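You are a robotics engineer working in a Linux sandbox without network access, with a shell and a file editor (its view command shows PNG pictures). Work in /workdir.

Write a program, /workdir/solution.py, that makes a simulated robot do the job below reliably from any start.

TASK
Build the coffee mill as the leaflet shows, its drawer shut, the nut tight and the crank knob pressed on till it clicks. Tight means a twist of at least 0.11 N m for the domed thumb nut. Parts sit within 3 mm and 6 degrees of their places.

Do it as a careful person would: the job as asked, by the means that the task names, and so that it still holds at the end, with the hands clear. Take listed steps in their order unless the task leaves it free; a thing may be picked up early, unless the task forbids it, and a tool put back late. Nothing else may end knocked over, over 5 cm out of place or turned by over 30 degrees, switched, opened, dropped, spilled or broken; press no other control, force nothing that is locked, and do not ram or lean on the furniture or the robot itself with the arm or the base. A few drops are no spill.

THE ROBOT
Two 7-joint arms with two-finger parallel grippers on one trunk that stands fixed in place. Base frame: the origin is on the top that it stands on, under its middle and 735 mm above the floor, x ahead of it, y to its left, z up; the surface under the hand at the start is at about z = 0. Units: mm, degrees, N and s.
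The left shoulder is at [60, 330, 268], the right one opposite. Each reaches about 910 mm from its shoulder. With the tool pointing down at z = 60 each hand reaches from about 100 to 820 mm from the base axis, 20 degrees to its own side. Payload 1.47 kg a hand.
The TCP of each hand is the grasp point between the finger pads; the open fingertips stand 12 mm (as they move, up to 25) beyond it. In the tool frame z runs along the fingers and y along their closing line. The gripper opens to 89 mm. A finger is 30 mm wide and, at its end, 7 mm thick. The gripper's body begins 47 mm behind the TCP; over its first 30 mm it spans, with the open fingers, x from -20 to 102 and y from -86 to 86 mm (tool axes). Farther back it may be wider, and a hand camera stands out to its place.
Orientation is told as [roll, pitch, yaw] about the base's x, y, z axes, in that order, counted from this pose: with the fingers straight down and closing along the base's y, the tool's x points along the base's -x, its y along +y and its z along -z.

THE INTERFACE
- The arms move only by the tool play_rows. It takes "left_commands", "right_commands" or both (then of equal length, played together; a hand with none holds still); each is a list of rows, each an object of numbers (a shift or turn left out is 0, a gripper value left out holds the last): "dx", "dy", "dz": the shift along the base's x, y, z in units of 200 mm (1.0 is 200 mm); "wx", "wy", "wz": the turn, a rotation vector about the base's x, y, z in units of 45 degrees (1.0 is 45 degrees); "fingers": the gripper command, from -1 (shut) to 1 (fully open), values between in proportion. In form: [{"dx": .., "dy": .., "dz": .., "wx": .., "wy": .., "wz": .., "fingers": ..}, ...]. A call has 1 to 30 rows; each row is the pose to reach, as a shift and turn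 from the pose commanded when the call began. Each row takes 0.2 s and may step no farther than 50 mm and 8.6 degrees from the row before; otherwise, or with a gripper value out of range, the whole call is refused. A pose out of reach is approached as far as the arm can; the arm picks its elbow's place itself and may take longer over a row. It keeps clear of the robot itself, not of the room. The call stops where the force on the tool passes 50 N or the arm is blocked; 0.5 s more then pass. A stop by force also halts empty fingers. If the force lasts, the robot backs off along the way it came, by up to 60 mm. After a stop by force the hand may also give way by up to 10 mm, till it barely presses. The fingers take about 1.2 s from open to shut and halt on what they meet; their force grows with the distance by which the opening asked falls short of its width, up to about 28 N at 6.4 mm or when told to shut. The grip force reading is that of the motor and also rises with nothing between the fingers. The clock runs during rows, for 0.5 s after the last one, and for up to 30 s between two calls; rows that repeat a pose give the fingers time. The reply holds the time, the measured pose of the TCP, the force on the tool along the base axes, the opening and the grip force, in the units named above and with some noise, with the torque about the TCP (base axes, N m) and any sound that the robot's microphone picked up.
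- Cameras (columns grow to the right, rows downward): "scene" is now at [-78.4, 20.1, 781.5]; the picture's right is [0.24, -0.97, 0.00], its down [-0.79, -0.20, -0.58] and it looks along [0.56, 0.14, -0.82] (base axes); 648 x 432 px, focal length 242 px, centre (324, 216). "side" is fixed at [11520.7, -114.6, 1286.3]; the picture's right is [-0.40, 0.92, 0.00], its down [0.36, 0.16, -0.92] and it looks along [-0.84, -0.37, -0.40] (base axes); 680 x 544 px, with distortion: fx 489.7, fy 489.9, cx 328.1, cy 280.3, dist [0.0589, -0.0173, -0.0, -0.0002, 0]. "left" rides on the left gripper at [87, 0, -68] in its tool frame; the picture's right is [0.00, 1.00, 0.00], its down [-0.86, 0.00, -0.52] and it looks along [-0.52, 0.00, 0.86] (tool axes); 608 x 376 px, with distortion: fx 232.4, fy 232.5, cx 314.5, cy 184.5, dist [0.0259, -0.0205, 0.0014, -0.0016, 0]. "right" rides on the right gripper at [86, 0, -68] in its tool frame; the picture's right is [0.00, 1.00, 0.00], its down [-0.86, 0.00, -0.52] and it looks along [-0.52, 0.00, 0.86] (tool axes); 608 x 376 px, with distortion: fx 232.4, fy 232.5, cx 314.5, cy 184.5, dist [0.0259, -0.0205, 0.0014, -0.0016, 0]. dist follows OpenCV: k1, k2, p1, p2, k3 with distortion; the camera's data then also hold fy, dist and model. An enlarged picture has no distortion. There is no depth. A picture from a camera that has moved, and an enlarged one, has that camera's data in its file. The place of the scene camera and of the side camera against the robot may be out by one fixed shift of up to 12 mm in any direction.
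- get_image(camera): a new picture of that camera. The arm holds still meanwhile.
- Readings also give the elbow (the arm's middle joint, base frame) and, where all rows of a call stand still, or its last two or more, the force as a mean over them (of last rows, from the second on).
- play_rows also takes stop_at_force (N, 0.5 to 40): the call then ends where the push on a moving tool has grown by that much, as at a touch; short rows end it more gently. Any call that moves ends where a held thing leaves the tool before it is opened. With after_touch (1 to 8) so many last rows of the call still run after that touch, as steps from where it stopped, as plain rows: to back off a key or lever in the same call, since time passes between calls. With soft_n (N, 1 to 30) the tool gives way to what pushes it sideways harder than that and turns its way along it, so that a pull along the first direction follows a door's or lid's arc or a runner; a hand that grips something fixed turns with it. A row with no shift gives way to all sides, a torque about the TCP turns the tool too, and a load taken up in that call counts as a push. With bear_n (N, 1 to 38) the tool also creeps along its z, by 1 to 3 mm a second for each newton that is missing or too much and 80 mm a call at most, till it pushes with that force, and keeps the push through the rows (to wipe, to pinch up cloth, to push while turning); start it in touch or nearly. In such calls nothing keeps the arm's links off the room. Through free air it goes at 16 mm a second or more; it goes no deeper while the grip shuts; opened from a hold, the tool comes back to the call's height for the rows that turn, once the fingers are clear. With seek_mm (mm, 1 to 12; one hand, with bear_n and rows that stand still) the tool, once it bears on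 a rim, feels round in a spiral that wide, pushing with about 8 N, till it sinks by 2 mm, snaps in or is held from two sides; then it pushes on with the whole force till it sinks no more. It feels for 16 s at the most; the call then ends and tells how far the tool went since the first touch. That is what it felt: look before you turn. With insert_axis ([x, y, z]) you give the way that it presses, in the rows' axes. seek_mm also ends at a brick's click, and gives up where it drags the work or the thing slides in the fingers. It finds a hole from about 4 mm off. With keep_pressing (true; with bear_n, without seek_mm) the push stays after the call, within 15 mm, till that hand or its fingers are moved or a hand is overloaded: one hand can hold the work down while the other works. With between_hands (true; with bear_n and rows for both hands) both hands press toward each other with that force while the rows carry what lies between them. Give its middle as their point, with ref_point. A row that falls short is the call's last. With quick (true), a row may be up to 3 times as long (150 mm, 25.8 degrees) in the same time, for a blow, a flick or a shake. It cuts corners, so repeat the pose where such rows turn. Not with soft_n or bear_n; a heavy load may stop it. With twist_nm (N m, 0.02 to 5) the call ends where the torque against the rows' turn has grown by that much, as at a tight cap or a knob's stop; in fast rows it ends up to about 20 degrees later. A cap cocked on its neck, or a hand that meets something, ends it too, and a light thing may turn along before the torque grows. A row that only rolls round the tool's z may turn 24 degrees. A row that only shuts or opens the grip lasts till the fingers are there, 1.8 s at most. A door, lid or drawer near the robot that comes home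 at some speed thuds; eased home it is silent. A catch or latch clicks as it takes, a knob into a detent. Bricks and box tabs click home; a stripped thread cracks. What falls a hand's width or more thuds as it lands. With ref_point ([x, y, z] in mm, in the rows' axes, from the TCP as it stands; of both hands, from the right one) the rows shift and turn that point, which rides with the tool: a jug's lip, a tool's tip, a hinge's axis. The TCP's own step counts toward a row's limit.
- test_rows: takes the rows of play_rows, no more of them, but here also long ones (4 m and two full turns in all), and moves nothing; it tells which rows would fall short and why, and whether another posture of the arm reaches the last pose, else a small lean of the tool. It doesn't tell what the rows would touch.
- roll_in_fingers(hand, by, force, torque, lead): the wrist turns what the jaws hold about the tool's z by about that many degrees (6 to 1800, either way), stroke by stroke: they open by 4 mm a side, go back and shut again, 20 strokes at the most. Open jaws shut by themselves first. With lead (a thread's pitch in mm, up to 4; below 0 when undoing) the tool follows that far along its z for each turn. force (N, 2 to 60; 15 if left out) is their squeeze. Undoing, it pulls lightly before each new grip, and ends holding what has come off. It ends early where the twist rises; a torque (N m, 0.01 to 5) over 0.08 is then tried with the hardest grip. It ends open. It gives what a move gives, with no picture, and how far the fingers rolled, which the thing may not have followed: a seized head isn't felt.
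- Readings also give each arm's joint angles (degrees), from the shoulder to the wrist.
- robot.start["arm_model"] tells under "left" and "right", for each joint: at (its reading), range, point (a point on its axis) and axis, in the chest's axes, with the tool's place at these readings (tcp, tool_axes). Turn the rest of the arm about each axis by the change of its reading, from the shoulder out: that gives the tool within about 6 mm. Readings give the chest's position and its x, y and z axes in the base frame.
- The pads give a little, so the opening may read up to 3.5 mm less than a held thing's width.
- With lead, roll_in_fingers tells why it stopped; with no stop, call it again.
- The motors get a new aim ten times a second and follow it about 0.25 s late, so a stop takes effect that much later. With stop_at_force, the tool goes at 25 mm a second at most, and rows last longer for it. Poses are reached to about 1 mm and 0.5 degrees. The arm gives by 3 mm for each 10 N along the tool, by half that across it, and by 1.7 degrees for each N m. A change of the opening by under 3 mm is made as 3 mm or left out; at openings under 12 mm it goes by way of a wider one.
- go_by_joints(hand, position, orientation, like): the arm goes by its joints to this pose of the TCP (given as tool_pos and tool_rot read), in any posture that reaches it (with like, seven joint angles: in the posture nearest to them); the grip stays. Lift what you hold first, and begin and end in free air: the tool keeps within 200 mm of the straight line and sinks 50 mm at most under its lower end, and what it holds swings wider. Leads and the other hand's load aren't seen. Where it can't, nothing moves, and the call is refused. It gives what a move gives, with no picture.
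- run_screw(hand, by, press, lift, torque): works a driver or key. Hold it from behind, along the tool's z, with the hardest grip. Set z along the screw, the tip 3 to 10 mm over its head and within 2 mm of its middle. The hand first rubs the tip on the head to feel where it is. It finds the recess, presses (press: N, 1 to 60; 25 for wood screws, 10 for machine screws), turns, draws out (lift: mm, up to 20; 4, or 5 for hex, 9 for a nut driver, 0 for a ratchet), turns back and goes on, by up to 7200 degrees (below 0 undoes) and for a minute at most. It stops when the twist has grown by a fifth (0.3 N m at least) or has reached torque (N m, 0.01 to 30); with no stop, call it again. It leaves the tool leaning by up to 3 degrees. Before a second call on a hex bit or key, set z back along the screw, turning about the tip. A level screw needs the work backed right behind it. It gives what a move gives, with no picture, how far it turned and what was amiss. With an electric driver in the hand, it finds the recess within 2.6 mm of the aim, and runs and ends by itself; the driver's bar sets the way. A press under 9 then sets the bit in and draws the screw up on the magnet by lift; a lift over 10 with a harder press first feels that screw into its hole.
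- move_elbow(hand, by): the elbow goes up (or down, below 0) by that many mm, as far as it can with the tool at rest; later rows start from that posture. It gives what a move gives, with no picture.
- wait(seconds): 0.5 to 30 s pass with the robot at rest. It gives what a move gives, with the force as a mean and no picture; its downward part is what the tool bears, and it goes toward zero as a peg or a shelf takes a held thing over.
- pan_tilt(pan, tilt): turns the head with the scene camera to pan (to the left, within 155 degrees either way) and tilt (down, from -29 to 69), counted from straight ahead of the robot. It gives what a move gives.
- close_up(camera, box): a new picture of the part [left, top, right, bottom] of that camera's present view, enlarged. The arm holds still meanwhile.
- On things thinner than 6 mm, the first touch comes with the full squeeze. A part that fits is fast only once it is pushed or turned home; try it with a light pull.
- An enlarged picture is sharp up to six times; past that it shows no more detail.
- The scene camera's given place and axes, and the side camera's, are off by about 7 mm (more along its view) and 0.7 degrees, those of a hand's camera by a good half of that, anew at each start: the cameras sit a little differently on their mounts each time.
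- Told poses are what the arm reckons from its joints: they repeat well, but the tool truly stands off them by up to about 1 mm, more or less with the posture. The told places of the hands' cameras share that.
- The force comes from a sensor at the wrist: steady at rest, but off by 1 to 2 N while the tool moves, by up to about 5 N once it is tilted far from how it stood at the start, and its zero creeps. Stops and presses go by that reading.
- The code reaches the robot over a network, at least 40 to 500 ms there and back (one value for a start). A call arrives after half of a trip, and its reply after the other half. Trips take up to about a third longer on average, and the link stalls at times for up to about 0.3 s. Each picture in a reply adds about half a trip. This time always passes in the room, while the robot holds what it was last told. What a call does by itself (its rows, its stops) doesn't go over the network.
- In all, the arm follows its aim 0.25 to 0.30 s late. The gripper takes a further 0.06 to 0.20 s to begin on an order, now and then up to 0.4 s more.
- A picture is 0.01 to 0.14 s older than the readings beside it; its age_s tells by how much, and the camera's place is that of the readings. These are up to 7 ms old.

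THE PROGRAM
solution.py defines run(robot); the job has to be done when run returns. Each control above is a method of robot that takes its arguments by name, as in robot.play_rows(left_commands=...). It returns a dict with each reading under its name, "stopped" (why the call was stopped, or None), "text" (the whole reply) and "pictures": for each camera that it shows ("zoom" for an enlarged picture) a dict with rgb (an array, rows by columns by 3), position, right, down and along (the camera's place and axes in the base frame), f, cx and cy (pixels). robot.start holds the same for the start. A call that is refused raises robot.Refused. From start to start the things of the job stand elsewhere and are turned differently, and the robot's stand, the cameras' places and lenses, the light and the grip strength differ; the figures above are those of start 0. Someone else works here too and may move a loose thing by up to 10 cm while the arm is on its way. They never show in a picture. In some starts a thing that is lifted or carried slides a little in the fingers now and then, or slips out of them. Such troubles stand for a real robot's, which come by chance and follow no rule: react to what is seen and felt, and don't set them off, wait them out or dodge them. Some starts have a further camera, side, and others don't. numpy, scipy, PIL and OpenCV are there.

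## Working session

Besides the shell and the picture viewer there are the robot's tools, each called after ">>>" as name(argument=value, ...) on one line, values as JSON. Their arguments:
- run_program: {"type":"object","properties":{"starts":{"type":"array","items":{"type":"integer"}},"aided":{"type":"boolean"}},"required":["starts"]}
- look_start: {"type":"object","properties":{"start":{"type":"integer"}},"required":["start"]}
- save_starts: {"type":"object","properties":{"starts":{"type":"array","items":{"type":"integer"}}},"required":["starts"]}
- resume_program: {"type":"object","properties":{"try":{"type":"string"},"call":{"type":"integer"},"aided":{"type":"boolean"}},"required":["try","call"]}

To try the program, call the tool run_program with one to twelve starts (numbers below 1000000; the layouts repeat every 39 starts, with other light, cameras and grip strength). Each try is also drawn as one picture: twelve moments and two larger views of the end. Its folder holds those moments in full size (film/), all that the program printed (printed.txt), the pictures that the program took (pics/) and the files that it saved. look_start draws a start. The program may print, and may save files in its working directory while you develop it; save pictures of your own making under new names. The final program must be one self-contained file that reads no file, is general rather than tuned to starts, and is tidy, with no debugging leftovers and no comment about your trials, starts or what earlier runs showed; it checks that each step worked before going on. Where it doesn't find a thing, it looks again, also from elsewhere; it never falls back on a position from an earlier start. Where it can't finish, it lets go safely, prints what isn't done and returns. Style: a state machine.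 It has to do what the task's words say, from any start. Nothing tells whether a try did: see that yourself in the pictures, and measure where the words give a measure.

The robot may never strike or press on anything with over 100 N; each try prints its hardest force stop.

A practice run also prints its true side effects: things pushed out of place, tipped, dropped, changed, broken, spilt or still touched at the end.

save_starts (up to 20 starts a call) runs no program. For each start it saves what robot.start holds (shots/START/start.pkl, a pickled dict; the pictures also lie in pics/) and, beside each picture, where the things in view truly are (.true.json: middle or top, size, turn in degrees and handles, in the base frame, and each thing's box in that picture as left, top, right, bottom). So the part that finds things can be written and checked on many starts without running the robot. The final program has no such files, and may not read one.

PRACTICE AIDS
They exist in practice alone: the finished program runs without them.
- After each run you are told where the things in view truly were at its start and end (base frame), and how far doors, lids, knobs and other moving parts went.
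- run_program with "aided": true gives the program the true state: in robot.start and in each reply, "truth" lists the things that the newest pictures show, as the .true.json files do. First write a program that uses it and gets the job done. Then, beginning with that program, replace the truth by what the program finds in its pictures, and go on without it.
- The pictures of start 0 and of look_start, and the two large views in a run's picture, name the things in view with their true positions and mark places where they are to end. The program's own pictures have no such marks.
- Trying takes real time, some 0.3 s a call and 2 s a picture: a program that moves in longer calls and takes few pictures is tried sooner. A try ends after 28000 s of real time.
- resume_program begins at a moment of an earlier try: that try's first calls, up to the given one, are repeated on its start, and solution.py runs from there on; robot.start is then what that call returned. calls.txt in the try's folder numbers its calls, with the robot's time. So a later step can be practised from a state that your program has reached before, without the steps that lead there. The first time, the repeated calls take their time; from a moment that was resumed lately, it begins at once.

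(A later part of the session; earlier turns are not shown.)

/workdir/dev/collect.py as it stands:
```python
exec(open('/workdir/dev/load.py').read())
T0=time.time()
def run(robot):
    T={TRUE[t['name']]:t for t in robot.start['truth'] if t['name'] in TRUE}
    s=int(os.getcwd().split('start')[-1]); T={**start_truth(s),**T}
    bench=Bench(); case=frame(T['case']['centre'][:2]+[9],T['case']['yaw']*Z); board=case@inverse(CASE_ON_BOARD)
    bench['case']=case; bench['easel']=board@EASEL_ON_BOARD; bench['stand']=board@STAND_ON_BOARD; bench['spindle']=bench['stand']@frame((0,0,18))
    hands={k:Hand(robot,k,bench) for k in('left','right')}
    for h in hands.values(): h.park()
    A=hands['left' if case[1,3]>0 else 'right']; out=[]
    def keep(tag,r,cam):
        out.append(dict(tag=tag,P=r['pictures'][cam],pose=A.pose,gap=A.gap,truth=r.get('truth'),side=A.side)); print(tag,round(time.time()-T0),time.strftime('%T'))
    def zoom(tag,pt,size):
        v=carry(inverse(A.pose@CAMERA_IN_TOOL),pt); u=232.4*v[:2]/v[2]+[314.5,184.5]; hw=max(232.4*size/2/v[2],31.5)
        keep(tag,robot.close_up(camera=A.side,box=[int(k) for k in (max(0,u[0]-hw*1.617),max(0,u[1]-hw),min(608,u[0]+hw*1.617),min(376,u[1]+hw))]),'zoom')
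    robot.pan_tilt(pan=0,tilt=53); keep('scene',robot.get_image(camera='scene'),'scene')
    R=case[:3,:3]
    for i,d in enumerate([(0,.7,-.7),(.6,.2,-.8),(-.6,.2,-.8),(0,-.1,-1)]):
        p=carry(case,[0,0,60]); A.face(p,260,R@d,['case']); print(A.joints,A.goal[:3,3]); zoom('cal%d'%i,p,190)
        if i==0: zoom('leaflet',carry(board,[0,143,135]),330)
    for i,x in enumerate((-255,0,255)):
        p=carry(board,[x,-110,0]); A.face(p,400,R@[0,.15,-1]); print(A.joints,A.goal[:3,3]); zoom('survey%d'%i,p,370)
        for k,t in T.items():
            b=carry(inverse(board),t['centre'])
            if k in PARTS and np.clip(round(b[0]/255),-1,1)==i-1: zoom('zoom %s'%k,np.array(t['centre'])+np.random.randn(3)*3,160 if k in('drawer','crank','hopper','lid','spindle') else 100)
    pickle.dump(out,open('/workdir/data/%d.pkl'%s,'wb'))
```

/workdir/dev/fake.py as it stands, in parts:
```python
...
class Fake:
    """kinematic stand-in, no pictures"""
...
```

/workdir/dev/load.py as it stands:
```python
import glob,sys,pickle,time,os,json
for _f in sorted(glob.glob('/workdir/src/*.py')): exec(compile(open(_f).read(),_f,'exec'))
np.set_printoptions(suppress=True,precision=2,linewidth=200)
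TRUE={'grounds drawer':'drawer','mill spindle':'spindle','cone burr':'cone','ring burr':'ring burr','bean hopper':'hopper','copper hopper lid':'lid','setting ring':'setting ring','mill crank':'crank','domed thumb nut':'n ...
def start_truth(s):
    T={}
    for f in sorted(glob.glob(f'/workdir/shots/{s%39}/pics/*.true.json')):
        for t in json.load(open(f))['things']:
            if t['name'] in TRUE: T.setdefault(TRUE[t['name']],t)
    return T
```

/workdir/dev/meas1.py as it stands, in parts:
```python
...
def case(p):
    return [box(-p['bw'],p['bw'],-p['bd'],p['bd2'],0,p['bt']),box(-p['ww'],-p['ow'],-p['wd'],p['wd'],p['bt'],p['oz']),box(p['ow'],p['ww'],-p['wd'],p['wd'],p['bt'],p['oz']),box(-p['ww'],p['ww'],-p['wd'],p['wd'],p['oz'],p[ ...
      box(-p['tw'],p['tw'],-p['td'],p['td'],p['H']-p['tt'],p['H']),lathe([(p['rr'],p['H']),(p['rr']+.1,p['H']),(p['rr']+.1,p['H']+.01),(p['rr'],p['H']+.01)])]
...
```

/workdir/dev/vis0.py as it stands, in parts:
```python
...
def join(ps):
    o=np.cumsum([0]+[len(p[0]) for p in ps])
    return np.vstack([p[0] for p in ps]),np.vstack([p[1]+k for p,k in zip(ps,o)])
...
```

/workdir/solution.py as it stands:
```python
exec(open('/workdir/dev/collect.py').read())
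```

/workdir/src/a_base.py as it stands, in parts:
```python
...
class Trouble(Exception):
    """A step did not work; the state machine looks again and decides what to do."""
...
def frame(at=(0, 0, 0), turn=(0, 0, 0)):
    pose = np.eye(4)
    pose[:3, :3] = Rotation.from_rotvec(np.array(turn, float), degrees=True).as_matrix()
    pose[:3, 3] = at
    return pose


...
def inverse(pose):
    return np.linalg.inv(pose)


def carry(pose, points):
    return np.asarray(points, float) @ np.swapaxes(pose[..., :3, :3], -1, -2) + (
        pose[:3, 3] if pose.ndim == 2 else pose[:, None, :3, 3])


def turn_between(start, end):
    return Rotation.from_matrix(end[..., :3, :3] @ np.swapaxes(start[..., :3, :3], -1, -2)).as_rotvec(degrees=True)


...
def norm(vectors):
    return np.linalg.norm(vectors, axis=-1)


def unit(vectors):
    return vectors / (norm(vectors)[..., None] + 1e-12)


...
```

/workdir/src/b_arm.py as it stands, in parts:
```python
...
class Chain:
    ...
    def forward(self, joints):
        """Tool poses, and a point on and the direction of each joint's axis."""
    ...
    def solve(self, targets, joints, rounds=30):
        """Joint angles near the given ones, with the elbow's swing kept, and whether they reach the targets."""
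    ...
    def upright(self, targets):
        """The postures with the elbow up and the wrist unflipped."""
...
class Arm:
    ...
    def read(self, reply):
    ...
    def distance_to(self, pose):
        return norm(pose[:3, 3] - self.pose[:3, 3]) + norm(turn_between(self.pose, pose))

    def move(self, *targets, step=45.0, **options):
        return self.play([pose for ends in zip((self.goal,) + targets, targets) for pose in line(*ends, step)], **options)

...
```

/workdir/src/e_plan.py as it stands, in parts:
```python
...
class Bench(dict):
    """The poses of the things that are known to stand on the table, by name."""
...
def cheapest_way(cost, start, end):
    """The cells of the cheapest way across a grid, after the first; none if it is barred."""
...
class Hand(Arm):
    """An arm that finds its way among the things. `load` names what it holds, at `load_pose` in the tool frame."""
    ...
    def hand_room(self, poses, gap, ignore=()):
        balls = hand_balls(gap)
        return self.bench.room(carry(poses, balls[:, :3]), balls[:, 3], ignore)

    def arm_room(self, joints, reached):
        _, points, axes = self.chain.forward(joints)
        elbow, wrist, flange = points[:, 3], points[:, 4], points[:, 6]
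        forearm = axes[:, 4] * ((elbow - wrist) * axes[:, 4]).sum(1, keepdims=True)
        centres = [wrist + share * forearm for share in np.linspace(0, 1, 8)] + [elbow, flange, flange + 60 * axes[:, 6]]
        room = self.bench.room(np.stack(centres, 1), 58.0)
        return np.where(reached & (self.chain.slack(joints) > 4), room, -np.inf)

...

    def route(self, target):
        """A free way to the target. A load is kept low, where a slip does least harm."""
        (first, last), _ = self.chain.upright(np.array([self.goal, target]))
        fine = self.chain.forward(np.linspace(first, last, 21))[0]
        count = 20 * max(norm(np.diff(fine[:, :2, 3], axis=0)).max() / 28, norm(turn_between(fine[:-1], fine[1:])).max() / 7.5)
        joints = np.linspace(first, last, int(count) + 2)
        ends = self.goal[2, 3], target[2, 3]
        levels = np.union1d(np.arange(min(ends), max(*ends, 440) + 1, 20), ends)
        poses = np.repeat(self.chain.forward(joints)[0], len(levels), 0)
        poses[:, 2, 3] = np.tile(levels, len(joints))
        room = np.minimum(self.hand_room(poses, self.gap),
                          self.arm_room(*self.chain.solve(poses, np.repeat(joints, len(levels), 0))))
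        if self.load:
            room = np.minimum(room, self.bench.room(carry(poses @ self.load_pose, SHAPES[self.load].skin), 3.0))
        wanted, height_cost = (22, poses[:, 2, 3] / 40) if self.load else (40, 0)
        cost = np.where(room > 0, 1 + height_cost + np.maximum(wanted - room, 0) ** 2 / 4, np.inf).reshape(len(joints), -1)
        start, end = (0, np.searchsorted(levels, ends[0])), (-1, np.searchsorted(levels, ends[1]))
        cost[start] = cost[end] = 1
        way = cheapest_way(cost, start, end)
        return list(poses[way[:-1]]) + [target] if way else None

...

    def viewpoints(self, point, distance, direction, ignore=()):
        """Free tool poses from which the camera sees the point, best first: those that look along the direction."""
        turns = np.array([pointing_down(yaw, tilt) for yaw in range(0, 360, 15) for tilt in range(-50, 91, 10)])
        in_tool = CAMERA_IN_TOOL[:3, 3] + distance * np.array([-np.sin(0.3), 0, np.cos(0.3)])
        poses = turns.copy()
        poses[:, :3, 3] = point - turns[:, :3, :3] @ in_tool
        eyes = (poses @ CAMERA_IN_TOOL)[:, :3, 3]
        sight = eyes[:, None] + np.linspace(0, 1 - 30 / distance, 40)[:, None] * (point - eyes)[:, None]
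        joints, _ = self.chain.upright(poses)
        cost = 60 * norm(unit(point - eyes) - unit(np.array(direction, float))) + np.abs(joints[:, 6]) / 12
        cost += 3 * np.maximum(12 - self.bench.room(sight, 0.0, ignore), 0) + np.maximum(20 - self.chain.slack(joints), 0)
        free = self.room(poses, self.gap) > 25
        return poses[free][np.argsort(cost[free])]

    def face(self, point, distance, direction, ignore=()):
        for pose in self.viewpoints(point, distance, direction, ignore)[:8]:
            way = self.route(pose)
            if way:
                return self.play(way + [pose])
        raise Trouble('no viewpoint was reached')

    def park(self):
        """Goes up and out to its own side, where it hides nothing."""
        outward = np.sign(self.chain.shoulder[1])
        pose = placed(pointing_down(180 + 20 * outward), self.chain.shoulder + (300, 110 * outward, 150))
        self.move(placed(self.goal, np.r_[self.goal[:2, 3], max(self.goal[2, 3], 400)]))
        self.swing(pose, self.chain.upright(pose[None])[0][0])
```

View /tmp/a.png

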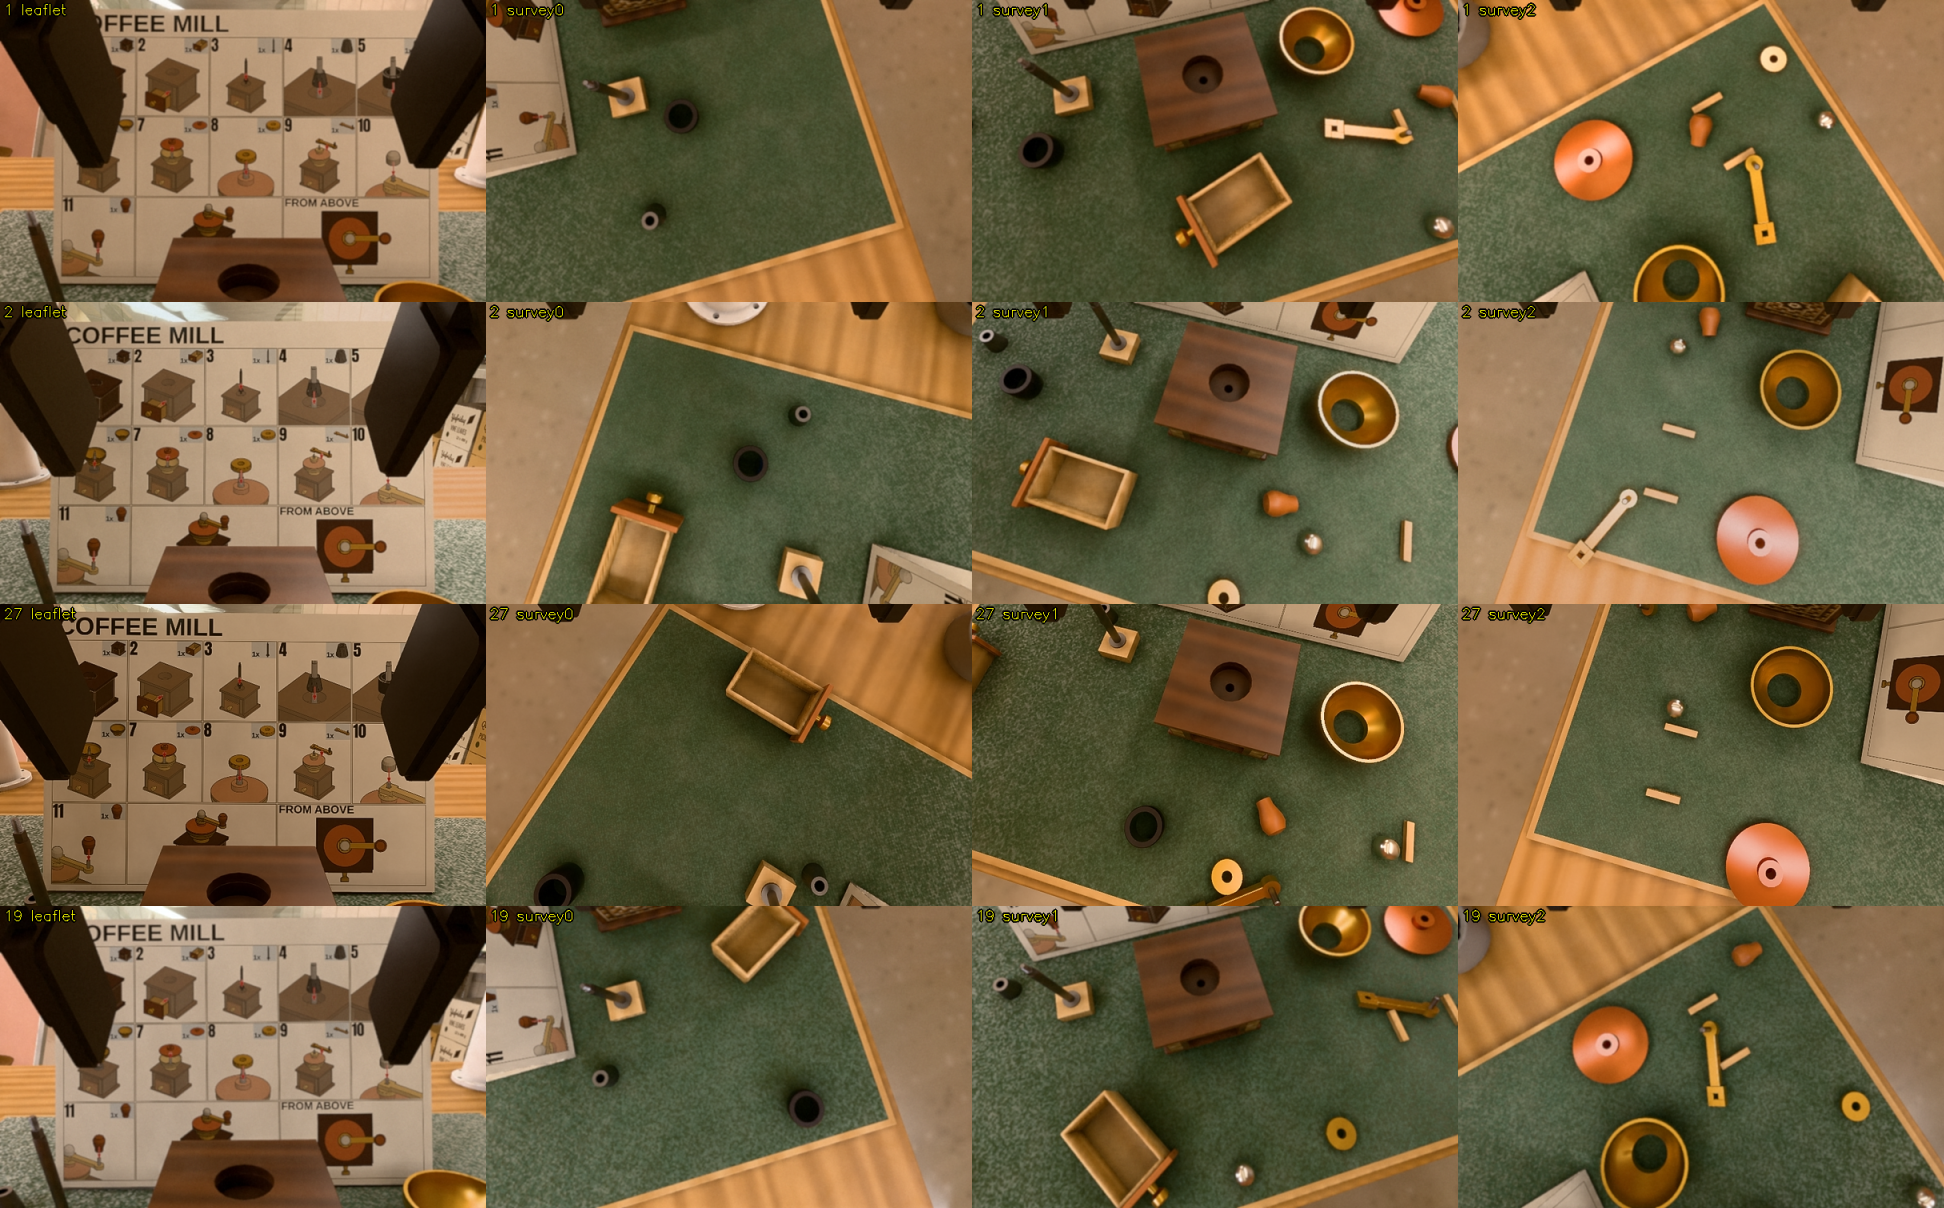

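```bash
cd /workdir; python3 - <<'E'
p='src/e_plan.py'; s=open(p).read()
a=s.index("    def route(self, target):"); b=s.index("    def viewpoints(")
s=s[:a]+'''    def toll(self, joints, reached=True):
        """What passing through each posture costs. A load is kept low, where a slip does least harm."""
        poses = self.chain.forward(joints)[0]
        room = np.minimum(self.hand_room(poses, self.gap), self.arm_room(joints, reached))
        wanted, height = 40, 0
        if self.load:
            room = np.minimum(room, self.bench.room(carry(poses @ self.load_pose, SHAPES[self.load].skin), 3.0))
            wanted, height = 22, poses[:, 2, 3] / 40
        return np.where(room > 0, 1 + height + np.maximum(wanted - room, 0) ** 2 / 4, np.inf)

    def route(self, target):
        """The postures along a free way to the target, found among all heights over the direct swing."""
        (first, last), _ = self.chain.upright(np.array([self.goal, target]))
        fine = self.chain.forward(np.linspace(first, last, 21))[0]
        count = 20 * max(norm(np.diff(fine[:, :2, 3], axis=0)).max() / 28, norm(turn_between(fine[:-1], fine[1:])).max() / 7.5)
        swing = np.linspace(first, last, int(count) + 2)
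        ends = self.goal[2, 3], target[2, 3]
        levels = np.union1d(np.arange(min(ends), max(*ends, 440) + 1, 20), ends)
        poses = np.repeat(self.chain.forward(swing)[0], len(levels), 0)
        poses[:, 2, 3] = np.tile(levels, len(swing))
        joints, reached = self.chain.solve(poses, np.repeat(swing, len(levels), 0))
        toll = self.toll(joints, reached).reshape(len(swing), -1)
        start, end = (0, np.searchsorted(levels, ends[0])), (-1, np.searchsorted(levels, ends[1]))
        toll[start] = toll[end] = 1
        return joints[cheapest_way(toll, start, end)]

    def follow(self, way, target):
        """Goes along the way in as few joint moves as are no worse than it."""
        tolls = self.toll(way)
        while len(way):
            for count in range(len(way), 0, -1):
                short = self.toll(np.linspace(self.joints, way[count - 1], 2 * count + 1)[2:])
                if count == 1 or short.max() <= 1.3 * tolls[:count].max() + 2 and short.mean() <= 1.15 * tolls[:count].mean() + 1:
                    break
            pose = target if count == len(way) else self.chain.forward(way[count - 1:count])[0][0]
            if self.distance_to(pose) < 60:
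                self.move(pose, step=25)
            else:
                self.swing(pose, way[count - 1])
            way, tolls = way[count:], tolls[count:]

    def travel(self, *choices):
        """Goes to the first of the poses to which there is a free way."""
        for target in choices:
            way = self.route(target)
            if len(way):
                return self.follow(way, target)
        raise Trouble('no free way was found')

'''+s[b:]
a=s.index("    def face(self"); b=s.index("    def park(")
s=s[:a]+'''    def face(self, point, distance, direction, ignore=()):
        self.travel(*self.viewpoints(point, distance, direction, ignore)[:8])

'''+s[b:]
open(p,'w').write(s)
p='dev/collect.py'; s=open(p).read()
s=s.replace("T0=time.time()","T0=time.time(); LOG=open('log.txt','w',1)\ndef print(*a): LOG.write(' '.join(map(str,a))+'\\n')")
s=s.replace("R@[0,.15,-1]","R@[0,0,-1]").replace("p,370)","p,420)").replace("        if i==0: zoom('leaflet',carry(board,[0,143,135]),330)\n","        if i==0 and s%3==0: zoom('leaflet',carry(board,[0,143,135]),330)\n")
s=s.replace("    for h in hands.values(): h.park()","""    for h in hands.values():
        def spy(control,_c=h.call,_h=h,**k):
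            t=time.time(); r=_c(control,**k); print('  ',control,round(time.time()-t,1),_h.text[:12].strip(),_h.pose[:3,3],_h.joints); return r
        h.call=spy; h.park()""")
open(p,'w').write(s)
E
python3 - <<'E'
exec(open('/workdir/dev/fake.py').read())
for s in (1,2):
    robot=Fake(s); T=start_truth(s)
    bench=Bench(); case=frame(T['case']['centre'][:2]+[9],T['case']['yaw']*Z); board=case@inverse(CASE_ON_BOARD)
    bench['case']=case; bench['easel']=board@EASEL_ON_BOARD; bench['stand']=board@STAND_ON_BOARD; bench['spindle']=bench['stand']@frame((0,0,18))
    hands={k:Hand(robot,k,bench) for k in('left','right')}
    for h in hands.values(): h.park(); print(h.joints)
    A=hands['left' if case[1,3]>0 else 'right']; R=case[:3,:3]
    c=A.call; A.call=lambda n,**k:(c(n,**k),print('     ',n,A.pose[:3,3]))[0]
    for p,dist,d in [(carry(case,[0,0,60]),260,d) for d in [(0,.7,-.7),(.6,.2,-.8),(-.6,.2,-.8),(0,-.1,-1)]]+[(carry(board,[x,-110,0]),400,[0,0,-1]) for x in(-255,0,255)]:
        t=time.time(); r=robot.rows; A.face(p,dist,R@d,['case']); print(round(time.time()-t,2),robot.rows-r,A.joints,A.goal[:3,3],A.goal[:3,2],unit(p-(A.goal@CAMERA_IN_TOOL)[:3,3])@R)
E
```

```text
[-20.13 -27.55   0.   111.58  -0.    95.96  -0.13]
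[-20.12 -27.55   0.   111.59  -0.01  95.97  -0.12]
      go_by_joints [555.   233.65 230.15]
0.17 0 [ -1.14   6.46   0.   112.6   33.27  65.67  73.56] [555.   233.65 230.15] [-0.   -0.5  -0.87] [-0.    0.73 -0.68]
      go_by_joints [605.64 165.57 241.88]
0.17 0 [12.63 37.76  0.   60.21  9.26 99.77 27.78] [605.64 165.57 241.88] [-0.33 -0.09 -0.94] [ 0.58  0.16 -0.8 ]
      go_by_joints [502.57 152.   241.88]
0.2 0 [  24.64  -10.98    0.    132.62  -12.62   40.74 -147.05] [502.57 152.   241.88] [ 0.34  0.   -0.94] [-0.6 -0.  -0.8]
      go_by_joints [544.38 191.64 244.93]
0.15 0 [ 12.38   2.38   0.   112.82  10.2   60.55 -67.31] [544.38 191.64 244.93] [ 0.04 -0.17 -0.98] [ 0.03 -0.12 -0.99]
      go_by_joints [734.82 238.14 314.97]
0.15 0 [ 6.95 25.86  0.   74.86  3.18 59.5  -9.18] [734.82 238.14 314.97] [ 0.33 -0.09 -0.94] [-0.05  0.01 -1.  ]
      go_by_joints [479.82 238.14 314.97]
0.14 0 [ 11.9  -24.82   0.   133.29   1.35  51.56  -3.75] [479.82 238.14 314.97] [ 0.33 -0.09 -0.94] [-0.05  0.01 -1.  ]
      go_by_joints [232.6  256.92 314.97]
0.14 0 [ 17.63 -81.2    0.   157.42   4.22  84.21 -12.07] [232.6  256.92 314.97] [ 0.3  -0.17 -0.94] [-0.04  0.02 -1.  ]
[-20.13 -27.57   0.   111.6    0.    95.97  -0.13]
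[-20.16 -27.56   0.   111.58  -0.01  95.98  -0.14]
      go_by_joints [ 545.   -283.65  230.15]
0.14 0 [ -7.35   5.45   0.   113.35  32.12  68.83  68.77] [ 545.   -283.65  230.15] [ 0.    0.5  -0.87] [ 0.    0.73 -0.68]
      go_by_joints [ 499.6  -228.21  241.88]
0.15 0 [ 10.78 -16.48   0.   138.08  10.1   39.88 154.08] [ 499.6  -228.21  241.88] [ 0.3   0.17 -0.94] [ 0.52  0.3  -0.8 ]
      go_by_joints [ 595.64 -215.57  241.88]
0.18 0 [ 8.39 32.28  0.   68.83  7.86 97.29 23.13] [ 595.64 -215.57  241.88] [-0.33  0.09 -0.94] [-0.58  0.16 -0.8 ]
      go_by_joints [ 476.45 -220.37  235.13]
0.16 0 [ 14.68 -20.9    0.   143.53   0.17  37.38  -0.42] [ 476.45 -220.37  235.13] [ 0.33  0.09 -0.94] [ 0.05  0.01 -1.  ]
      go_by_joints [ 214.82 -288.14  314.97]
0.15 0 [ 15.13 -87.91   0.   157.95  -0.05  89.97   0.13] [ 214.82 -288.14  314.97] [ 0.33  0.09 -0.94] [ 0.05  0.01 -1.  ]
      go_by_joints [ 467.17 -268.    314.97]
0.15 0 [ 10.23 -28.33   0.   135.87  -4.38  52.84  12.28] [ 467.17 -268.    314.97] [ 0.34 -0.   -0.94] [ 0.05  0.   -1.  ]
      go_by_joints [ 722.17 -268.    314.97]
0.14 0 [ 5.93 21.99  0.   80.59 -2.41 57.55  6.88] [ 722.17 -268.    314.97] [ 0.34 -0.   -0.94] [ 0.05  0.   -1.  ]
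```

>>> run_program(starts=[3,6,8,10,12,21,23,24,25,30,36,37], aided=true)

```text
start 3: the program ran to its end; ended at 35 s after 31 calls; force stops 0; side effects: none; picture: runs/027_start3/film.png
truly, at the start (base frame, mm): grounds drawer middle [402.0, -257.0, 34.0], turned -85.0 degrees; mill spindle middle [385.0, -108.0, 73.0], turned 0.0 degrees; cone burr middle [265.0, -116.0, 22.0], turned 136.0 degrees; ring burr middle [385.0, -356.0, 24.0], turned -93.0 degrees; bean hopper middle [714.0, -131.0, 31.0], turned 163.0 degrees; copper hopper lid middle [882.0, -69.0, 21.0], turned 126.0 degrees; setting ring middle [532.0, -378.0, 13.0], turned 11.0 degrees; mill crank middle [533.0, -360.0, 30.0], turned -140.0 degrees; domed thumb nut middle [796.0, -190.0, 19.0], turned 98.0 degrees; wooden crank knob middle [599.0, -269.0, 21.0], turned -113.0 degrees; inlaid mill case middle [545.0, -152.0, 58.0], turned 0.0 degrees; coffee mill leaflet middle [545.0, 63.0, 142.0], turned 0.0 degrees; coffee mill board middle [545.0, -108.0, 14.0], turned 0.0 degrees
truly, at the end (base frame, mm): grounds drawer middle [402.0, -257.0, 34.0], turned -85.0 degrees; mill spindle middle [385.0, -108.0, 73.0], turned 0.0 degrees; cone burr middle [265.0, -116.0, 22.0], turned 136.0 degrees; ring burr middle [385.0, -356.0, 24.0], turned -93.0 degrees; bean hopper middle [714.0, -131.0, 31.0], turned 163.0 degrees; copper hopper lid middle [882.0, -69.0, 21.0], turned 126.0 degrees; setting ring middle [532.0, -378.0, 13.0], turned 11.0 degrees; mill crank middle [533.0, -360.0, 30.0], turned -140.0 degrees; domed thumb nut middle [796.0, -190.0, 19.0], turned 98.0 degrees; wooden crank knob middle [599.0, -269.0, 21.0], turned -113.0 degrees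; inlaid mill case middle [545.0, -152.0, 58.0], turned 0.0 degrees; coffee mill board middle [545.0, -108.0, 14.0], turned 0.0 degrees; coffee mill leaflet middle [545.0, 63.0, 142.0], turned 0.0 degrees

start 6: the program ran to its end; ended at 46 s after 31 calls; force stops 0; side effects: none; picture: runs/027_start6/film.png
truly, at the start (base frame, mm): grounds drawer middle [354.0, -258.0, 34.0], turned -5.0 degrees; mill spindle middle [385.0, -108.0, 73.0], turned 0.0 degrees; cone burr middle [452.0, -111.0, 22.0], turned 102.0 degrees; ring burr middle [232.0, -246.0, 24.0], turned -124.0 degrees; bean hopper middle [710.0, -123.0, 31.0], turned 6.0 degrees; copper hopper lid middle [839.0, -39.0, 21.0], turned -136.0 degrees; setting ring middle [469.0, -373.0, 13.0], turned 134.0 degrees; mill crank middle [888.0, -258.0, 22.0], turned 103.0 degrees; domed thumb nut middle [551.0, -252.0, 19.0], turned -160.0 degrees; wooden crank knob middle [527.0, -380.0, 21.0], turned 169.0 degrees; coffee mill leaflet middle [545.0, 63.0, 142.0], turned 0.0 degrees; inlaid mill case middle [545.0, -152.0, 58.0], turned 0.0 degrees; coffee mill board middle [545.0, -108.0, 14.0], turned 0.0 degrees
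truly, at the end (base frame, mm): grounds drawer middle [354.0, -258.0, 34.0], turned -5.0 degrees; mill spindle middle [385.0, -108.0, 73.0], turned 0.0 degrees; cone burr middle [452.0, -111.0, 22.0], turned 102.0 degrees; ring burr middle [232.0, -246.0, 24.0], turned -124.0 degrees; bean hopper middle [710.0, -123.0, 31.0], turned 6.0 degrees; copper hopper lid middle [839.0, -39.0, 21.0], turned -136.0 degrees; setting ring middle [469.0, -373.0, 13.0], turned 134.0 degrees; mill crank middle [888.0, -258.0, 22.0], turned 103.0 degrees; domed thumb nut middle [551.0, -252.0, 19.0], turned -160.0 degrees; wooden crank knob middle [527.0, -380.0, 21.0], turned 169.0 degrees; inlaid mill case middle [545.0, -152.0, 58.0], turned 0.0 degrees; coffee mill board middle [545.0, -108.0, 14.0], turned 0.0 degrees; coffee mill leaflet middle [545.0, 63.0, 142.0], turned 0.0 degrees

start 8: the program ran to its end; ended at 32 s after 30 calls; force stops 0; side effects: none; picture: runs/027_start8/film.png
truly, at the start (base frame, mm): grounds drawer middle [688.0, 205.0, 34.0], turned -164.0 degrees; mill spindle middle [715.0, 108.0, 73.0], turned -180.0 degrees; cone burr middle [785.0, 97.0, 22.0], turned -112.0 degrees; ring burr middle [919.0, 262.0, 24.0], turned 18.0 degrees; bean hopper middle [385.0, 108.0, 31.0], turned -180.0 degrees; copper hopper lid middle [246.0, 89.0, 21.0], turned 14.0 degrees; setting ring middle [388.0, 256.0, 13.0], turned -144.0 degrees; mill crank middle [473.0, 314.0, 22.0], turned 10.0 degrees; domed thumb nut middle [279.0, 179.0, 19.0], turned 173.0 degrees; wooden crank knob middle [194.0, 208.0, 21.0], turned 169.0 degrees; coffee mill leaflet middle [555.0, -63.0, 142.0], turned 180.0 degrees; inlaid mill case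 middle [555.0, 152.0, 58.0], turned 180.0 degrees; coffee mill board middle [555.0, 108.0, 14.0], turned 180.0 degrees
truly, at the end (base frame, mm): grounds drawer middle [688.0, 205.0, 34.0], turned -164.0 degrees; mill spindle middle [715.0, 108.0, 73.0], turned -180.0 degrees; cone burr middle [785.0, 97.0, 22.0], turned -112.0 degrees; ring burr middle [919.0, 262.0, 24.0], turned 18.0 degrees; bean hopper middle [385.0, 108.0, 31.0], turned -180.0 degrees; copper hopper lid middle [246.0, 89.0, 21.0], turned 14.0 degrees; setting ring middle [388.0, 256.0, 13.0], turned -144.0 degrees; mill crank middle [473.0, 314.0, 22.0], turned 10.0 degrees; domed thumb nut middle [279.0, 179.0, 19.0], turned 173.0 degrees; wooden crank knob middle [194.0, 208.0, 21.0], turned 169.0 degrees; inlaid mill case middle [555.0, 152.0, 58.0], turned 180.0 degrees

start 10: the program ran to its end; ended at 51 s after 30 calls; force stops 0; side effects: none; picture: runs/027_start10/film.png
truly, at the start (base frame, mm): grounds drawer middle [446.0, -324.0, 34.0], turned 63.0 degrees; mill spindle middle [385.0, -108.0, 73.0], turned 0.0 degrees; cone burr middle [222.0, -57.0, 22.0], turned -118.0 degrees; ring burr middle [318.0, -215.0, 24.0], turned 136.0 degrees; bean hopper middle [707.0, -127.0, 31.0], turned 159.0 degrees; copper hopper lid middle [855.0, -103.0, 21.0], turned -167.0 degrees; setting ring middle [602.0, -267.0, 13.0], turned 144.0 degrees; mill crank middle [731.0, -250.0, 26.0], turned 167.0 degrees; domed thumb nut middle [620.0, -353.0, 19.0], turned 89.0 degrees; wooden crank knob middle [868.0, -305.0, 21.0], turned -79.0 degrees; coffee mill leaflet middle [545.0, 63.0, 142.0], turned 0.0 degrees; inlaid mill case middle [545.0, -152.0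, 58.0], turned 0.0 degrees; coffee mill board middle [545.0, -108.0, 14.0], turned 0.0 degrees
truly, at the end (base frame, mm): grounds drawer middle [446.0, -324.0, 34.0], turned 63.0 degrees; mill spindle middle [385.0, -108.0, 73.0], turned 0.0 degrees; cone burr middle [222.0, -57.0, 22.0], turned -118.0 degrees; ring burr middle [318.0, -215.0, 24.0], turned 136.0 degrees; bean hopper middle [707.0, -127.0, 31.0], turned 159.0 degrees; copper hopper lid middle [855.0, -103.0, 21.0], turned -167.0 degrees; setting ring middle [602.0, -267.0, 13.0], turned 144.0 degrees; mill crank middle [731.0, -250.0, 26.0], turned 167.0 degrees; domed thumb nut middle [620.0, -353.0, 19.0], turned 89.0 degrees; wooden crank knob middle [868.0, -305.0, 21.0], turned -79.0 degrees; inlaid mill case middle [545.0, -152.0, 58.0], turned 0.0 degrees; coffee mill board middle [545.0, -108.0, 14.0], turned 0.0 degrees; coffee mill leaflet middle [545.0, 63.0, 142.0], turned 0.0 degrees

start 12: the program ran to its end; ended at 36 s after 31 calls; force stops 0; side effects: none; picture: runs/027_start12/film.png
truly, at the start (base frame, mm): grounds drawer middle [321.0, -280.0, 34.0], turned -23.0 degrees; mill spindle middle [385.0, -108.0, 73.0], turned 0.0 degrees; cone burr middle [438.0, -79.0, 22.0], turned -143.0 degrees; ring burr middle [506.0, -316.0, 24.0], turned -86.0 degrees; bean hopper middle [715.0, -108.0, 31.0], turned 0.0 degrees; copper hopper lid middle [878.0, -117.0, 21.0], turned -58.0 degrees; setting ring middle [748.0, -212.0, 13.0], turned 28.0 degrees; mill crank middle [656.0, -378.0, 22.0], turned -166.0 degrees; domed thumb nut middle [633.0, -273.0, 19.0], turned 117.0 degrees; wooden crank knob middle [577.0, -275.0, 21.0], turned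 -137.0 degrees; coffee mill leaflet middle [545.0, 63.0, 142.0], turned 0.0 degrees; inlaid mill case middle [545.0, -152.0, 58.0], turned 0.0 degrees; coffee mill board middle [545.0, -108.0, 14.0], turned 0.0 degrees
truly, at the end (base frame, mm): grounds drawer middle [321.0, -280.0, 34.0], turned -23.0 degrees; mill spindle middle [385.0, -108.0, 73.0], turned 0.0 degrees; cone burr middle [438.0, -79.0, 22.0], turned -143.0 degrees; ring burr middle [506.0, -316.0, 24.0], turned -86.0 degrees; bean hopper middle [715.0, -108.0, 31.0], turned 0.0 degrees; copper hopper lid middle [878.0, -117.0, 21.0], turned -58.0 degrees; setting ring middle [748.0, -212.0, 13.0], turned 28.0 degrees; mill crank middle [656.0, -378.0, 22.0], turned -166.0 degrees; domed thumb nut middle [633.0, -273.0, 19.0], turned 117.0 degrees; wooden crank knob middle [577.0, -275.0, 21.0], turned -137.0 degrees; inlaid mill case middle [545.0, -152.0, 58.0], turned 0.0 degrees; coffee mill board middle [545.0, -108.0, 14.0], turned 0.0 degrees; coffee mill leaflet middle [545.0, 63.0, 142.0], turned 0.0 degrees

start 21: the program ran to its end; ended at 30 s after 31 calls; force stops 0; side effects: none; picture: runs/027_start21/film.png
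truly, at the start (base frame, mm): grounds drawer middle [699.0, 233.0, 34.0], turned 109.0 degrees; mill spindle middle [715.0, 108.0, 73.0], turned -180.0 degrees; cone burr middle [887.0, 95.0, 22.0], turned -139.0 degrees; ring burr middle [823.0, 334.0, 24.0], turned 60.0 degrees; bean hopper middle [404.0, 117.0, 31.0], turned 111.0 degrees; copper hopper lid middle [233.0, 40.0, 21.0], turned 171.0 degrees; setting ring middle [327.0, 308.0, 13.0], turned -57.0 degrees; mill crank middle [509.0, 354.0, 22.0], turned 53.0 degrees; domed thumb nut middle [271.0, 276.0, 19.0], turned 117.0 degrees; wooden crank knob middle [251.0, 196.0, 21.0], turned 162.0 degrees; coffee mill leaflet middle [555.0, -62.0, 142.0], turned -180.0 degrees; inlaid mill case middle [555.0, 152.0, 58.0], turned -180.0 degrees; coffee mill board middle [555.0, 108.0, 14.0], turned -180.0 degrees
truly, at the end (base frame, mm): grounds drawer middle [699.0, 233.0, 34.0], turned 109.0 degrees; mill spindle middle [715.0, 108.0, 73.0], turned -180.0 degrees; cone burr middle [887.0, 95.0, 22.0], turned -139.0 degrees; ring burr middle [823.0, 334.0, 24.0], turned 60.0 degrees; bean hopper middle [404.0, 117.0, 31.0], turned 111.0 degrees; copper hopper lid middle [233.0, 40.0, 21.0], turned 171.0 degrees; setting ring middle [327.0, 308.0, 13.0], turned -57.0 degrees; mill crank middle [509.0, 354.0, 22.0], turned 53.0 degrees; domed thumb nut middle [271.0, 276.0, 19.0], turned 117.0 degrees; wooden crank knob middle [251.0, 196.0, 21.0], turned 162.0 degrees; inlaid mill case middle [555.0, 152.0, 58.0], turned -180.0 degrees

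start 23: the program ran to its end; ended at 33 s after 30 calls; force stops 0; side effects: none; picture: runs/027_start23/film.png
truly, at the start (base frame, mm): grounds drawer middle [410.0, -380.0, 34.0], turned -135.0 degrees; mill spindle middle [385.0, -158.0, 73.0], turned 0.0 degrees; cone burr middle [250.0, -88.0, 22.0], turned 7.0 degrees; ring burr middle [213.0, -261.0, 24.0], turned -150.0 degrees; bean hopper middle [689.0, -149.0, 31.0], turned 2.0 degrees; copper hopper lid middle [828.0, -113.0, 21.0], turned -13.0 degrees; setting ring middle [748.0, -383.0, 13.0], turned -59.0 degrees; mill crank middle [746.0, -325.0, 26.0], turned 170.0 degrees; domed thumb nut middle [552.0, -407.0, 19.0], turned 113.0 degrees; wooden crank knob middle [593.0, -347.0, 21.0], turned 146.0 degrees; coffee mill leaflet middle [545.0, 13.0, 142.0], turned 0.0 degrees; inlaid mill case middle [545.0, -202.0, 58.0], turned 0.0 degrees; coffee mill board middle [545.0, -158.0, 14.0], turned 0.0 degrees
truly, at the end (base frame, mm): grounds drawer middle [410.0, -380.0, 34.0], turned -135.0 degrees; mill spindle middle [385.0, -158.0, 73.0], turned 0.0 degrees; cone burr middle [250.0, -88.0, 22.0], turned 7.0 degrees; ring burr middle [213.0, -261.0, 24.0], turned -150.0 degrees; bean hopper middle [689.0, -149.0, 31.0], turned 2.0 degrees; copper hopper lid middle [828.0, -113.0, 21.0], turned -13.0 degrees; setting ring middle [748.0, -383.0, 13.0], turned -59.0 degrees; mill crank middle [746.0, -325.0, 26.0], turned 170.0 degrees; domed thumb nut middle [552.0, -407.0, 19.0], turned 113.0 degrees; wooden crank knob middle [593.0, -347.0, 21.0], turned 146.0 degrees; inlaid mill case middle [545.0, -202.0, 58.0], turned 0.0 degrees; coffee mill board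 middle [545.0, -158.0, 14.0], turned 0.0 degrees; coffee mill leaflet middle [545.0, 13.0, 142.0], turned 0.0 degrees

start 24: the program ran to its end; ended at 35 s after 31 calls; force stops 0; side effects: none; picture: runs/027_start24/film.png
truly, at the start (base frame, mm): grounds drawer middle [267.0, -307.0, 34.0], turned 125.0 degrees; mill spindle middle [385.0, -108.0, 73.0], turned 0.0 degrees; cone burr middle [219.0, -119.0, 22.0], turned -93.0 degrees; ring burr middle [494.0, -353.0, 24.0], turned -178.0 degrees; bean hopper middle [732.0, -100.0, 31.0], turned -83.0 degrees; copper hopper lid middle [874.0, -88.0, 21.0], turned 147.0 degrees; setting ring middle [574.0, -361.0, 13.0], turned 163.0 degrees; mill crank middle [895.0, -254.0, 26.0], turned 155.0 degrees; domed thumb nut middle [598.0, -272.0, 19.0], turned 152.0 degrees; wooden crank knob middle [897.0, -326.0, 21.0], turned -33.0 degrees; coffee mill leaflet middle [545.0, 63.0, 142.0], turned 0.0 degrees; inlaid mill case middle [545.0, -152.0, 58.0], turned 0.0 degrees; coffee mill board middle [545.0, -108.0, 14.0], turned 0.0 degrees
truly, at the end (base frame, mm): grounds drawer middle [267.0, -307.0, 34.0], turned 125.0 degrees; mill spindle middle [385.0, -108.0, 73.0], turned 0.0 degrees; cone burr middle [219.0, -119.0, 22.0], turned -93.0 degrees; ring burr middle [494.0, -353.0, 24.0], turned -178.0 degrees; bean hopper middle [732.0, -100.0, 31.0], turned -83.0 degrees; copper hopper lid middle [874.0, -88.0, 21.0], turned 147.0 degrees; setting ring middle [574.0, -361.0, 13.0], turned 163.0 degrees; mill crank middle [895.0, -254.0, 26.0], turned 155.0 degrees; domed thumb nut middle [598.0, -272.0, 19.0], turned 152.0 degrees; wooden crank knob middle [897.0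, -326.0, 21.0], turned -33.0 degrees; inlaid mill case middle [545.0, -152.0, 58.0], turned 0.0 degrees; coffee mill board middle [545.0, -108.0, 14.0], turned 0.0 degrees; coffee mill leaflet middle [545.0, 63.0, 142.0], turned 0.0 degrees

start 25: the program ran to its end; ended at 34 s after 30 calls; force stops 0; side effects: none; picture: runs/027_start25/film.png
truly, at the start (base frame, mm): grounds drawer middle [751.0, 195.0, 34.0], turned -88.0 degrees; mill spindle middle [715.0, 108.0, 73.0], turned 180.0 degrees; cone burr middle [846.0, 64.0, 22.0], turned 88.0 degrees; ring burr middle [610.0, 254.0, 24.0], turned 6.0 degrees; bean hopper middle [385.0, 108.0, 31.0], turned 180.0 degrees; copper hopper lid middle [235.0, 76.0, 21.0], turned -94.0 degrees; setting ring middle [454.0, 204.0, 13.0], turned 61.0 degrees; mill crank middle [220.0, 266.0, 22.0], turned -102.0 degrees; domed thumb nut middle [438.0, 354.0, 19.0], turned -126.0 degrees; wooden crank knob middle [391.0, 266.0, 21.0], turned -98.0 degrees; coffee mill leaflet middle [555.0, -63.0, 142.0], turned 180.0 degrees; inlaid mill case middle [555.0, 152.0, 58.0], turned 180.0 degrees; coffee mill board middle [555.0, 108.0, 14.0], turned 180.0 degrees
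truly, at the end (base frame, mm): grounds drawer middle [751.0, 195.0, 34.0], turned -88.0 degrees; mill spindle middle [715.0, 108.0, 73.0], turned 180.0 degrees; cone burr middle [846.0, 64.0, 22.0], turned 88.0 degrees; ring burr middle [610.0, 254.0, 24.0], turned 6.0 degrees; bean hopper middle [385.0, 108.0, 31.0], turned 180.0 degrees; copper hopper lid middle [235.0, 76.0, 21.0], turned -94.0 degrees; setting ring middle [454.0, 204.0, 13.0], turned 61.0 degrees; mill crank middle [220.0, 266.0, 22.0], turned -102.0 degrees; domed thumb nut middle [438.0, 354.0, 19.0], turned -126.0 degrees; wooden crank knob middle [391.0, 266.0, 21.0], turned -98.0 degrees; inlaid mill case middle [555.0, 152.0, 58.0], turned 180.0 degrees

start 30: the program ran to its end; ended at 36 s after 31 calls; force stops 0; side effects: none; picture: runs/027_start30/film.png
truly, at the start (base frame, mm): grounds drawer middle [261.0, -223.0, 34.0], turned 173.0 degrees; mill spindle middle [385.0, -108.0, 73.0], turned 0.0 degrees; cone burr middle [252.0, -118.0, 22.0], turned -120.0 degrees; ring burr middle [257.0, -330.0, 24.0], turned -172.0 degrees; bean hopper middle [703.0, -148.0, 31.0], turned -44.0 degrees; copper hopper lid middle [879.0, -115.0, 21.0], turned -47.0 degrees; setting ring middle [676.0, -278.0, 13.0], turned -179.0 degrees; mill crank middle [624.0, -381.0, 22.0], turned -1.0 degrees; domed thumb nut middle [616.0, -265.0, 19.0], turned 60.0 degrees; wooden crank knob middle [593.0, -315.0, 21.0], turned -9.0 degrees; coffee mill leaflet middle [545.0, 63.0, 142.0], turned 0.0 degrees; inlaid mill case middle [545.0, -152.0, 58.0], turned 0.0 degrees; coffee mill board middle [545.0, -108.0, 14.0], turned 0.0 degrees
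truly, at the end (base frame, mm): grounds drawer middle [261.0, -223.0, 34.0], turned 173.0 degrees; mill spindle middle [385.0, -108.0, 73.0], turned 0.0 degrees; cone burr middle [252.0, -118.0, 22.0], turned -120.0 degrees; ring burr middle [257.0, -330.0, 24.0], turned -172.0 degrees; bean hopper middle [703.0, -148.0, 31.0], turned -44.0 degrees; copper hopper lid middle [879.0, -115.0, 21.0], turned -47.0 degrees; setting ring middle [676.0, -278.0, 13.0], turned -179.0 degrees; mill crank middle [624.0, -381.0, 22.0], turned -1.0 degrees; domed thumb nut middle [616.0, -265.0, 19.0], turned 60.0 degrees; wooden crank knob middle [593.0, -315.0, 21.0], turned -9.0 degrees; inlaid mill case middle [545.0, -152.0, 58.0], turned 0.0 degrees; coffee mill board middle [545.0, -108.0, 14.0], turned 0.0 degrees; coffee mill leaflet middle [545.0, 63.0, 142.0], turned 0.0 degrees

start 36: the program ran to its end; ended at 35 s after 31 calls; force stops 0; side effects: none; picture: runs/027_start36/film.png
truly, at the start (base frame, mm): grounds drawer middle [354.0, -263.0, 34.0], turned 52.0 degrees; mill spindle middle [385.0, -108.0, 73.0], turned 0.0 degrees; cone burr middle [444.0, -123.0, 22.0], turned 165.0 degrees; ring burr middle [226.0, -189.0, 24.0], turned 178.0 degrees; bean hopper middle [715.0, -108.0, 31.0], turned 0.0 degrees; copper hopper lid middle [889.0, -75.0, 21.0], turned -78.0 degrees; setting ring middle [727.0, -202.0, 13.0], turned 175.0 degrees; mill crank middle [837.0, -251.0, 29.0], turned 45.0 degrees; domed thumb nut middle [530.0, -364.0, 19.0], turned -147.0 degrees; wooden crank knob middle [546.0, -290.0, 21.0], turned 25.0 degrees; coffee mill leaflet middle [545.0, 63.0, 142.0], turned 0.0 degrees; inlaid mill case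 middle [545.0, -152.0, 58.0], turned 0.0 degrees; coffee mill board middle [545.0, -108.0, 14.0], turned 0.0 degrees
truly, at the end (base frame, mm): grounds drawer middle [354.0, -263.0, 34.0], turned 52.0 degrees; mill spindle middle [385.0, -108.0, 73.0], turned 0.0 degrees; cone burr middle [444.0, -123.0, 22.0], turned 165.0 degrees; ring burr middle [226.0, -189.0, 24.0], turned 178.0 degrees; bean hopper middle [715.0, -108.0, 31.0], turned 0.0 degrees; copper hopper lid middle [889.0, -75.0, 21.0], turned -78.0 degrees; setting ring middle [727.0, -202.0, 13.0], turned 175.0 degrees; mill crank middle [837.0, -251.0, 29.0], turned 45.0 degrees; domed thumb nut middle [530.0, -364.0, 19.0], turned -147.0 degrees; wooden crank knob middle [546.0, -290.0, 21.0], turned 25.0 degrees; inlaid mill case middle [545.0, -152.0, 58.0], turned 0.0 degrees; coffee mill board middle [545.0, -108.0, 14.0], turned 0.0 degrees; coffee mill leaflet middle [545.0, 63.0, 142.0], turned 0.0 degrees

start 37: the program ran to its end; ended at 33 s after 29 calls; force stops 0; side effects: none; picture: runs/027_start37/film.png
truly, at the start (base frame, mm): grounds drawer middle [362.0, -315.0, 34.0], turned -94.0 degrees; mill spindle middle [385.0, -108.0, 73.0], turned 0.0 degrees; cone burr middle [234.0, -90.0, 22.0], turned -150.0 degrees; ring burr middle [504.0, -349.0, 24.0], turned 105.0 degrees; bean hopper middle [733.0, -110.0, 31.0], turned -95.0 degrees; copper hopper lid middle [893.0, -92.0, 21.0], turned 161.0 degrees; mill crank middle [696.0, -238.0, 29.0], turned -44.0 degrees; domed thumb nut middle [855.0, -340.0, 19.0], turned -66.0 degrees; wooden crank knob middle [626.0, -316.0, 21.0], turned 141.0 degrees; coffee mill leaflet middle [545.0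, 63.0, 142.0], turned 0.0 degrees; inlaid mill case middle [545.0, -152.0, 58.0], turned 0.0 degrees; coffee mill board middle [545.0, -108.0, 14.0], turned 0.0 degrees
truly, at the end (base frame, mm): grounds drawer middle [362.0, -315.0, 34.0], turned -94.0 degrees; mill spindle middle [385.0, -108.0, 73.0], turned 0.0 degrees; cone burr middle [234.0, -90.0, 22.0], turned -150.0 degrees; ring burr middle [504.0, -349.0, 24.0], turned 105.0 degrees; bean hopper middle [733.0, -110.0, 31.0], turned -95.0 degrees; copper hopper lid middle [893.0, -92.0, 21.0], turned 161.0 degrees; setting ring middle [685.0, -218.0, 13.0], turned 0.0 degrees; mill crank middle [696.0, -238.0, 29.0], turned -44.0 degrees; domed thumb nut middle [855.0, -340.0, 19.0], turned -66.0 degrees; wooden crank knob middle [626.0, -316.0, 21.0], turned 141.0 degrees; inlaid mill case middle [545.0, -152.0, 58.0], turned 0.0 degrees; coffee mill board middle [545.0, -108.0, 14.0], turned 0.0 degrees; coffee mill leaflet middle [545.0, 63.0, 142.0], turned 0.0 degrees
```

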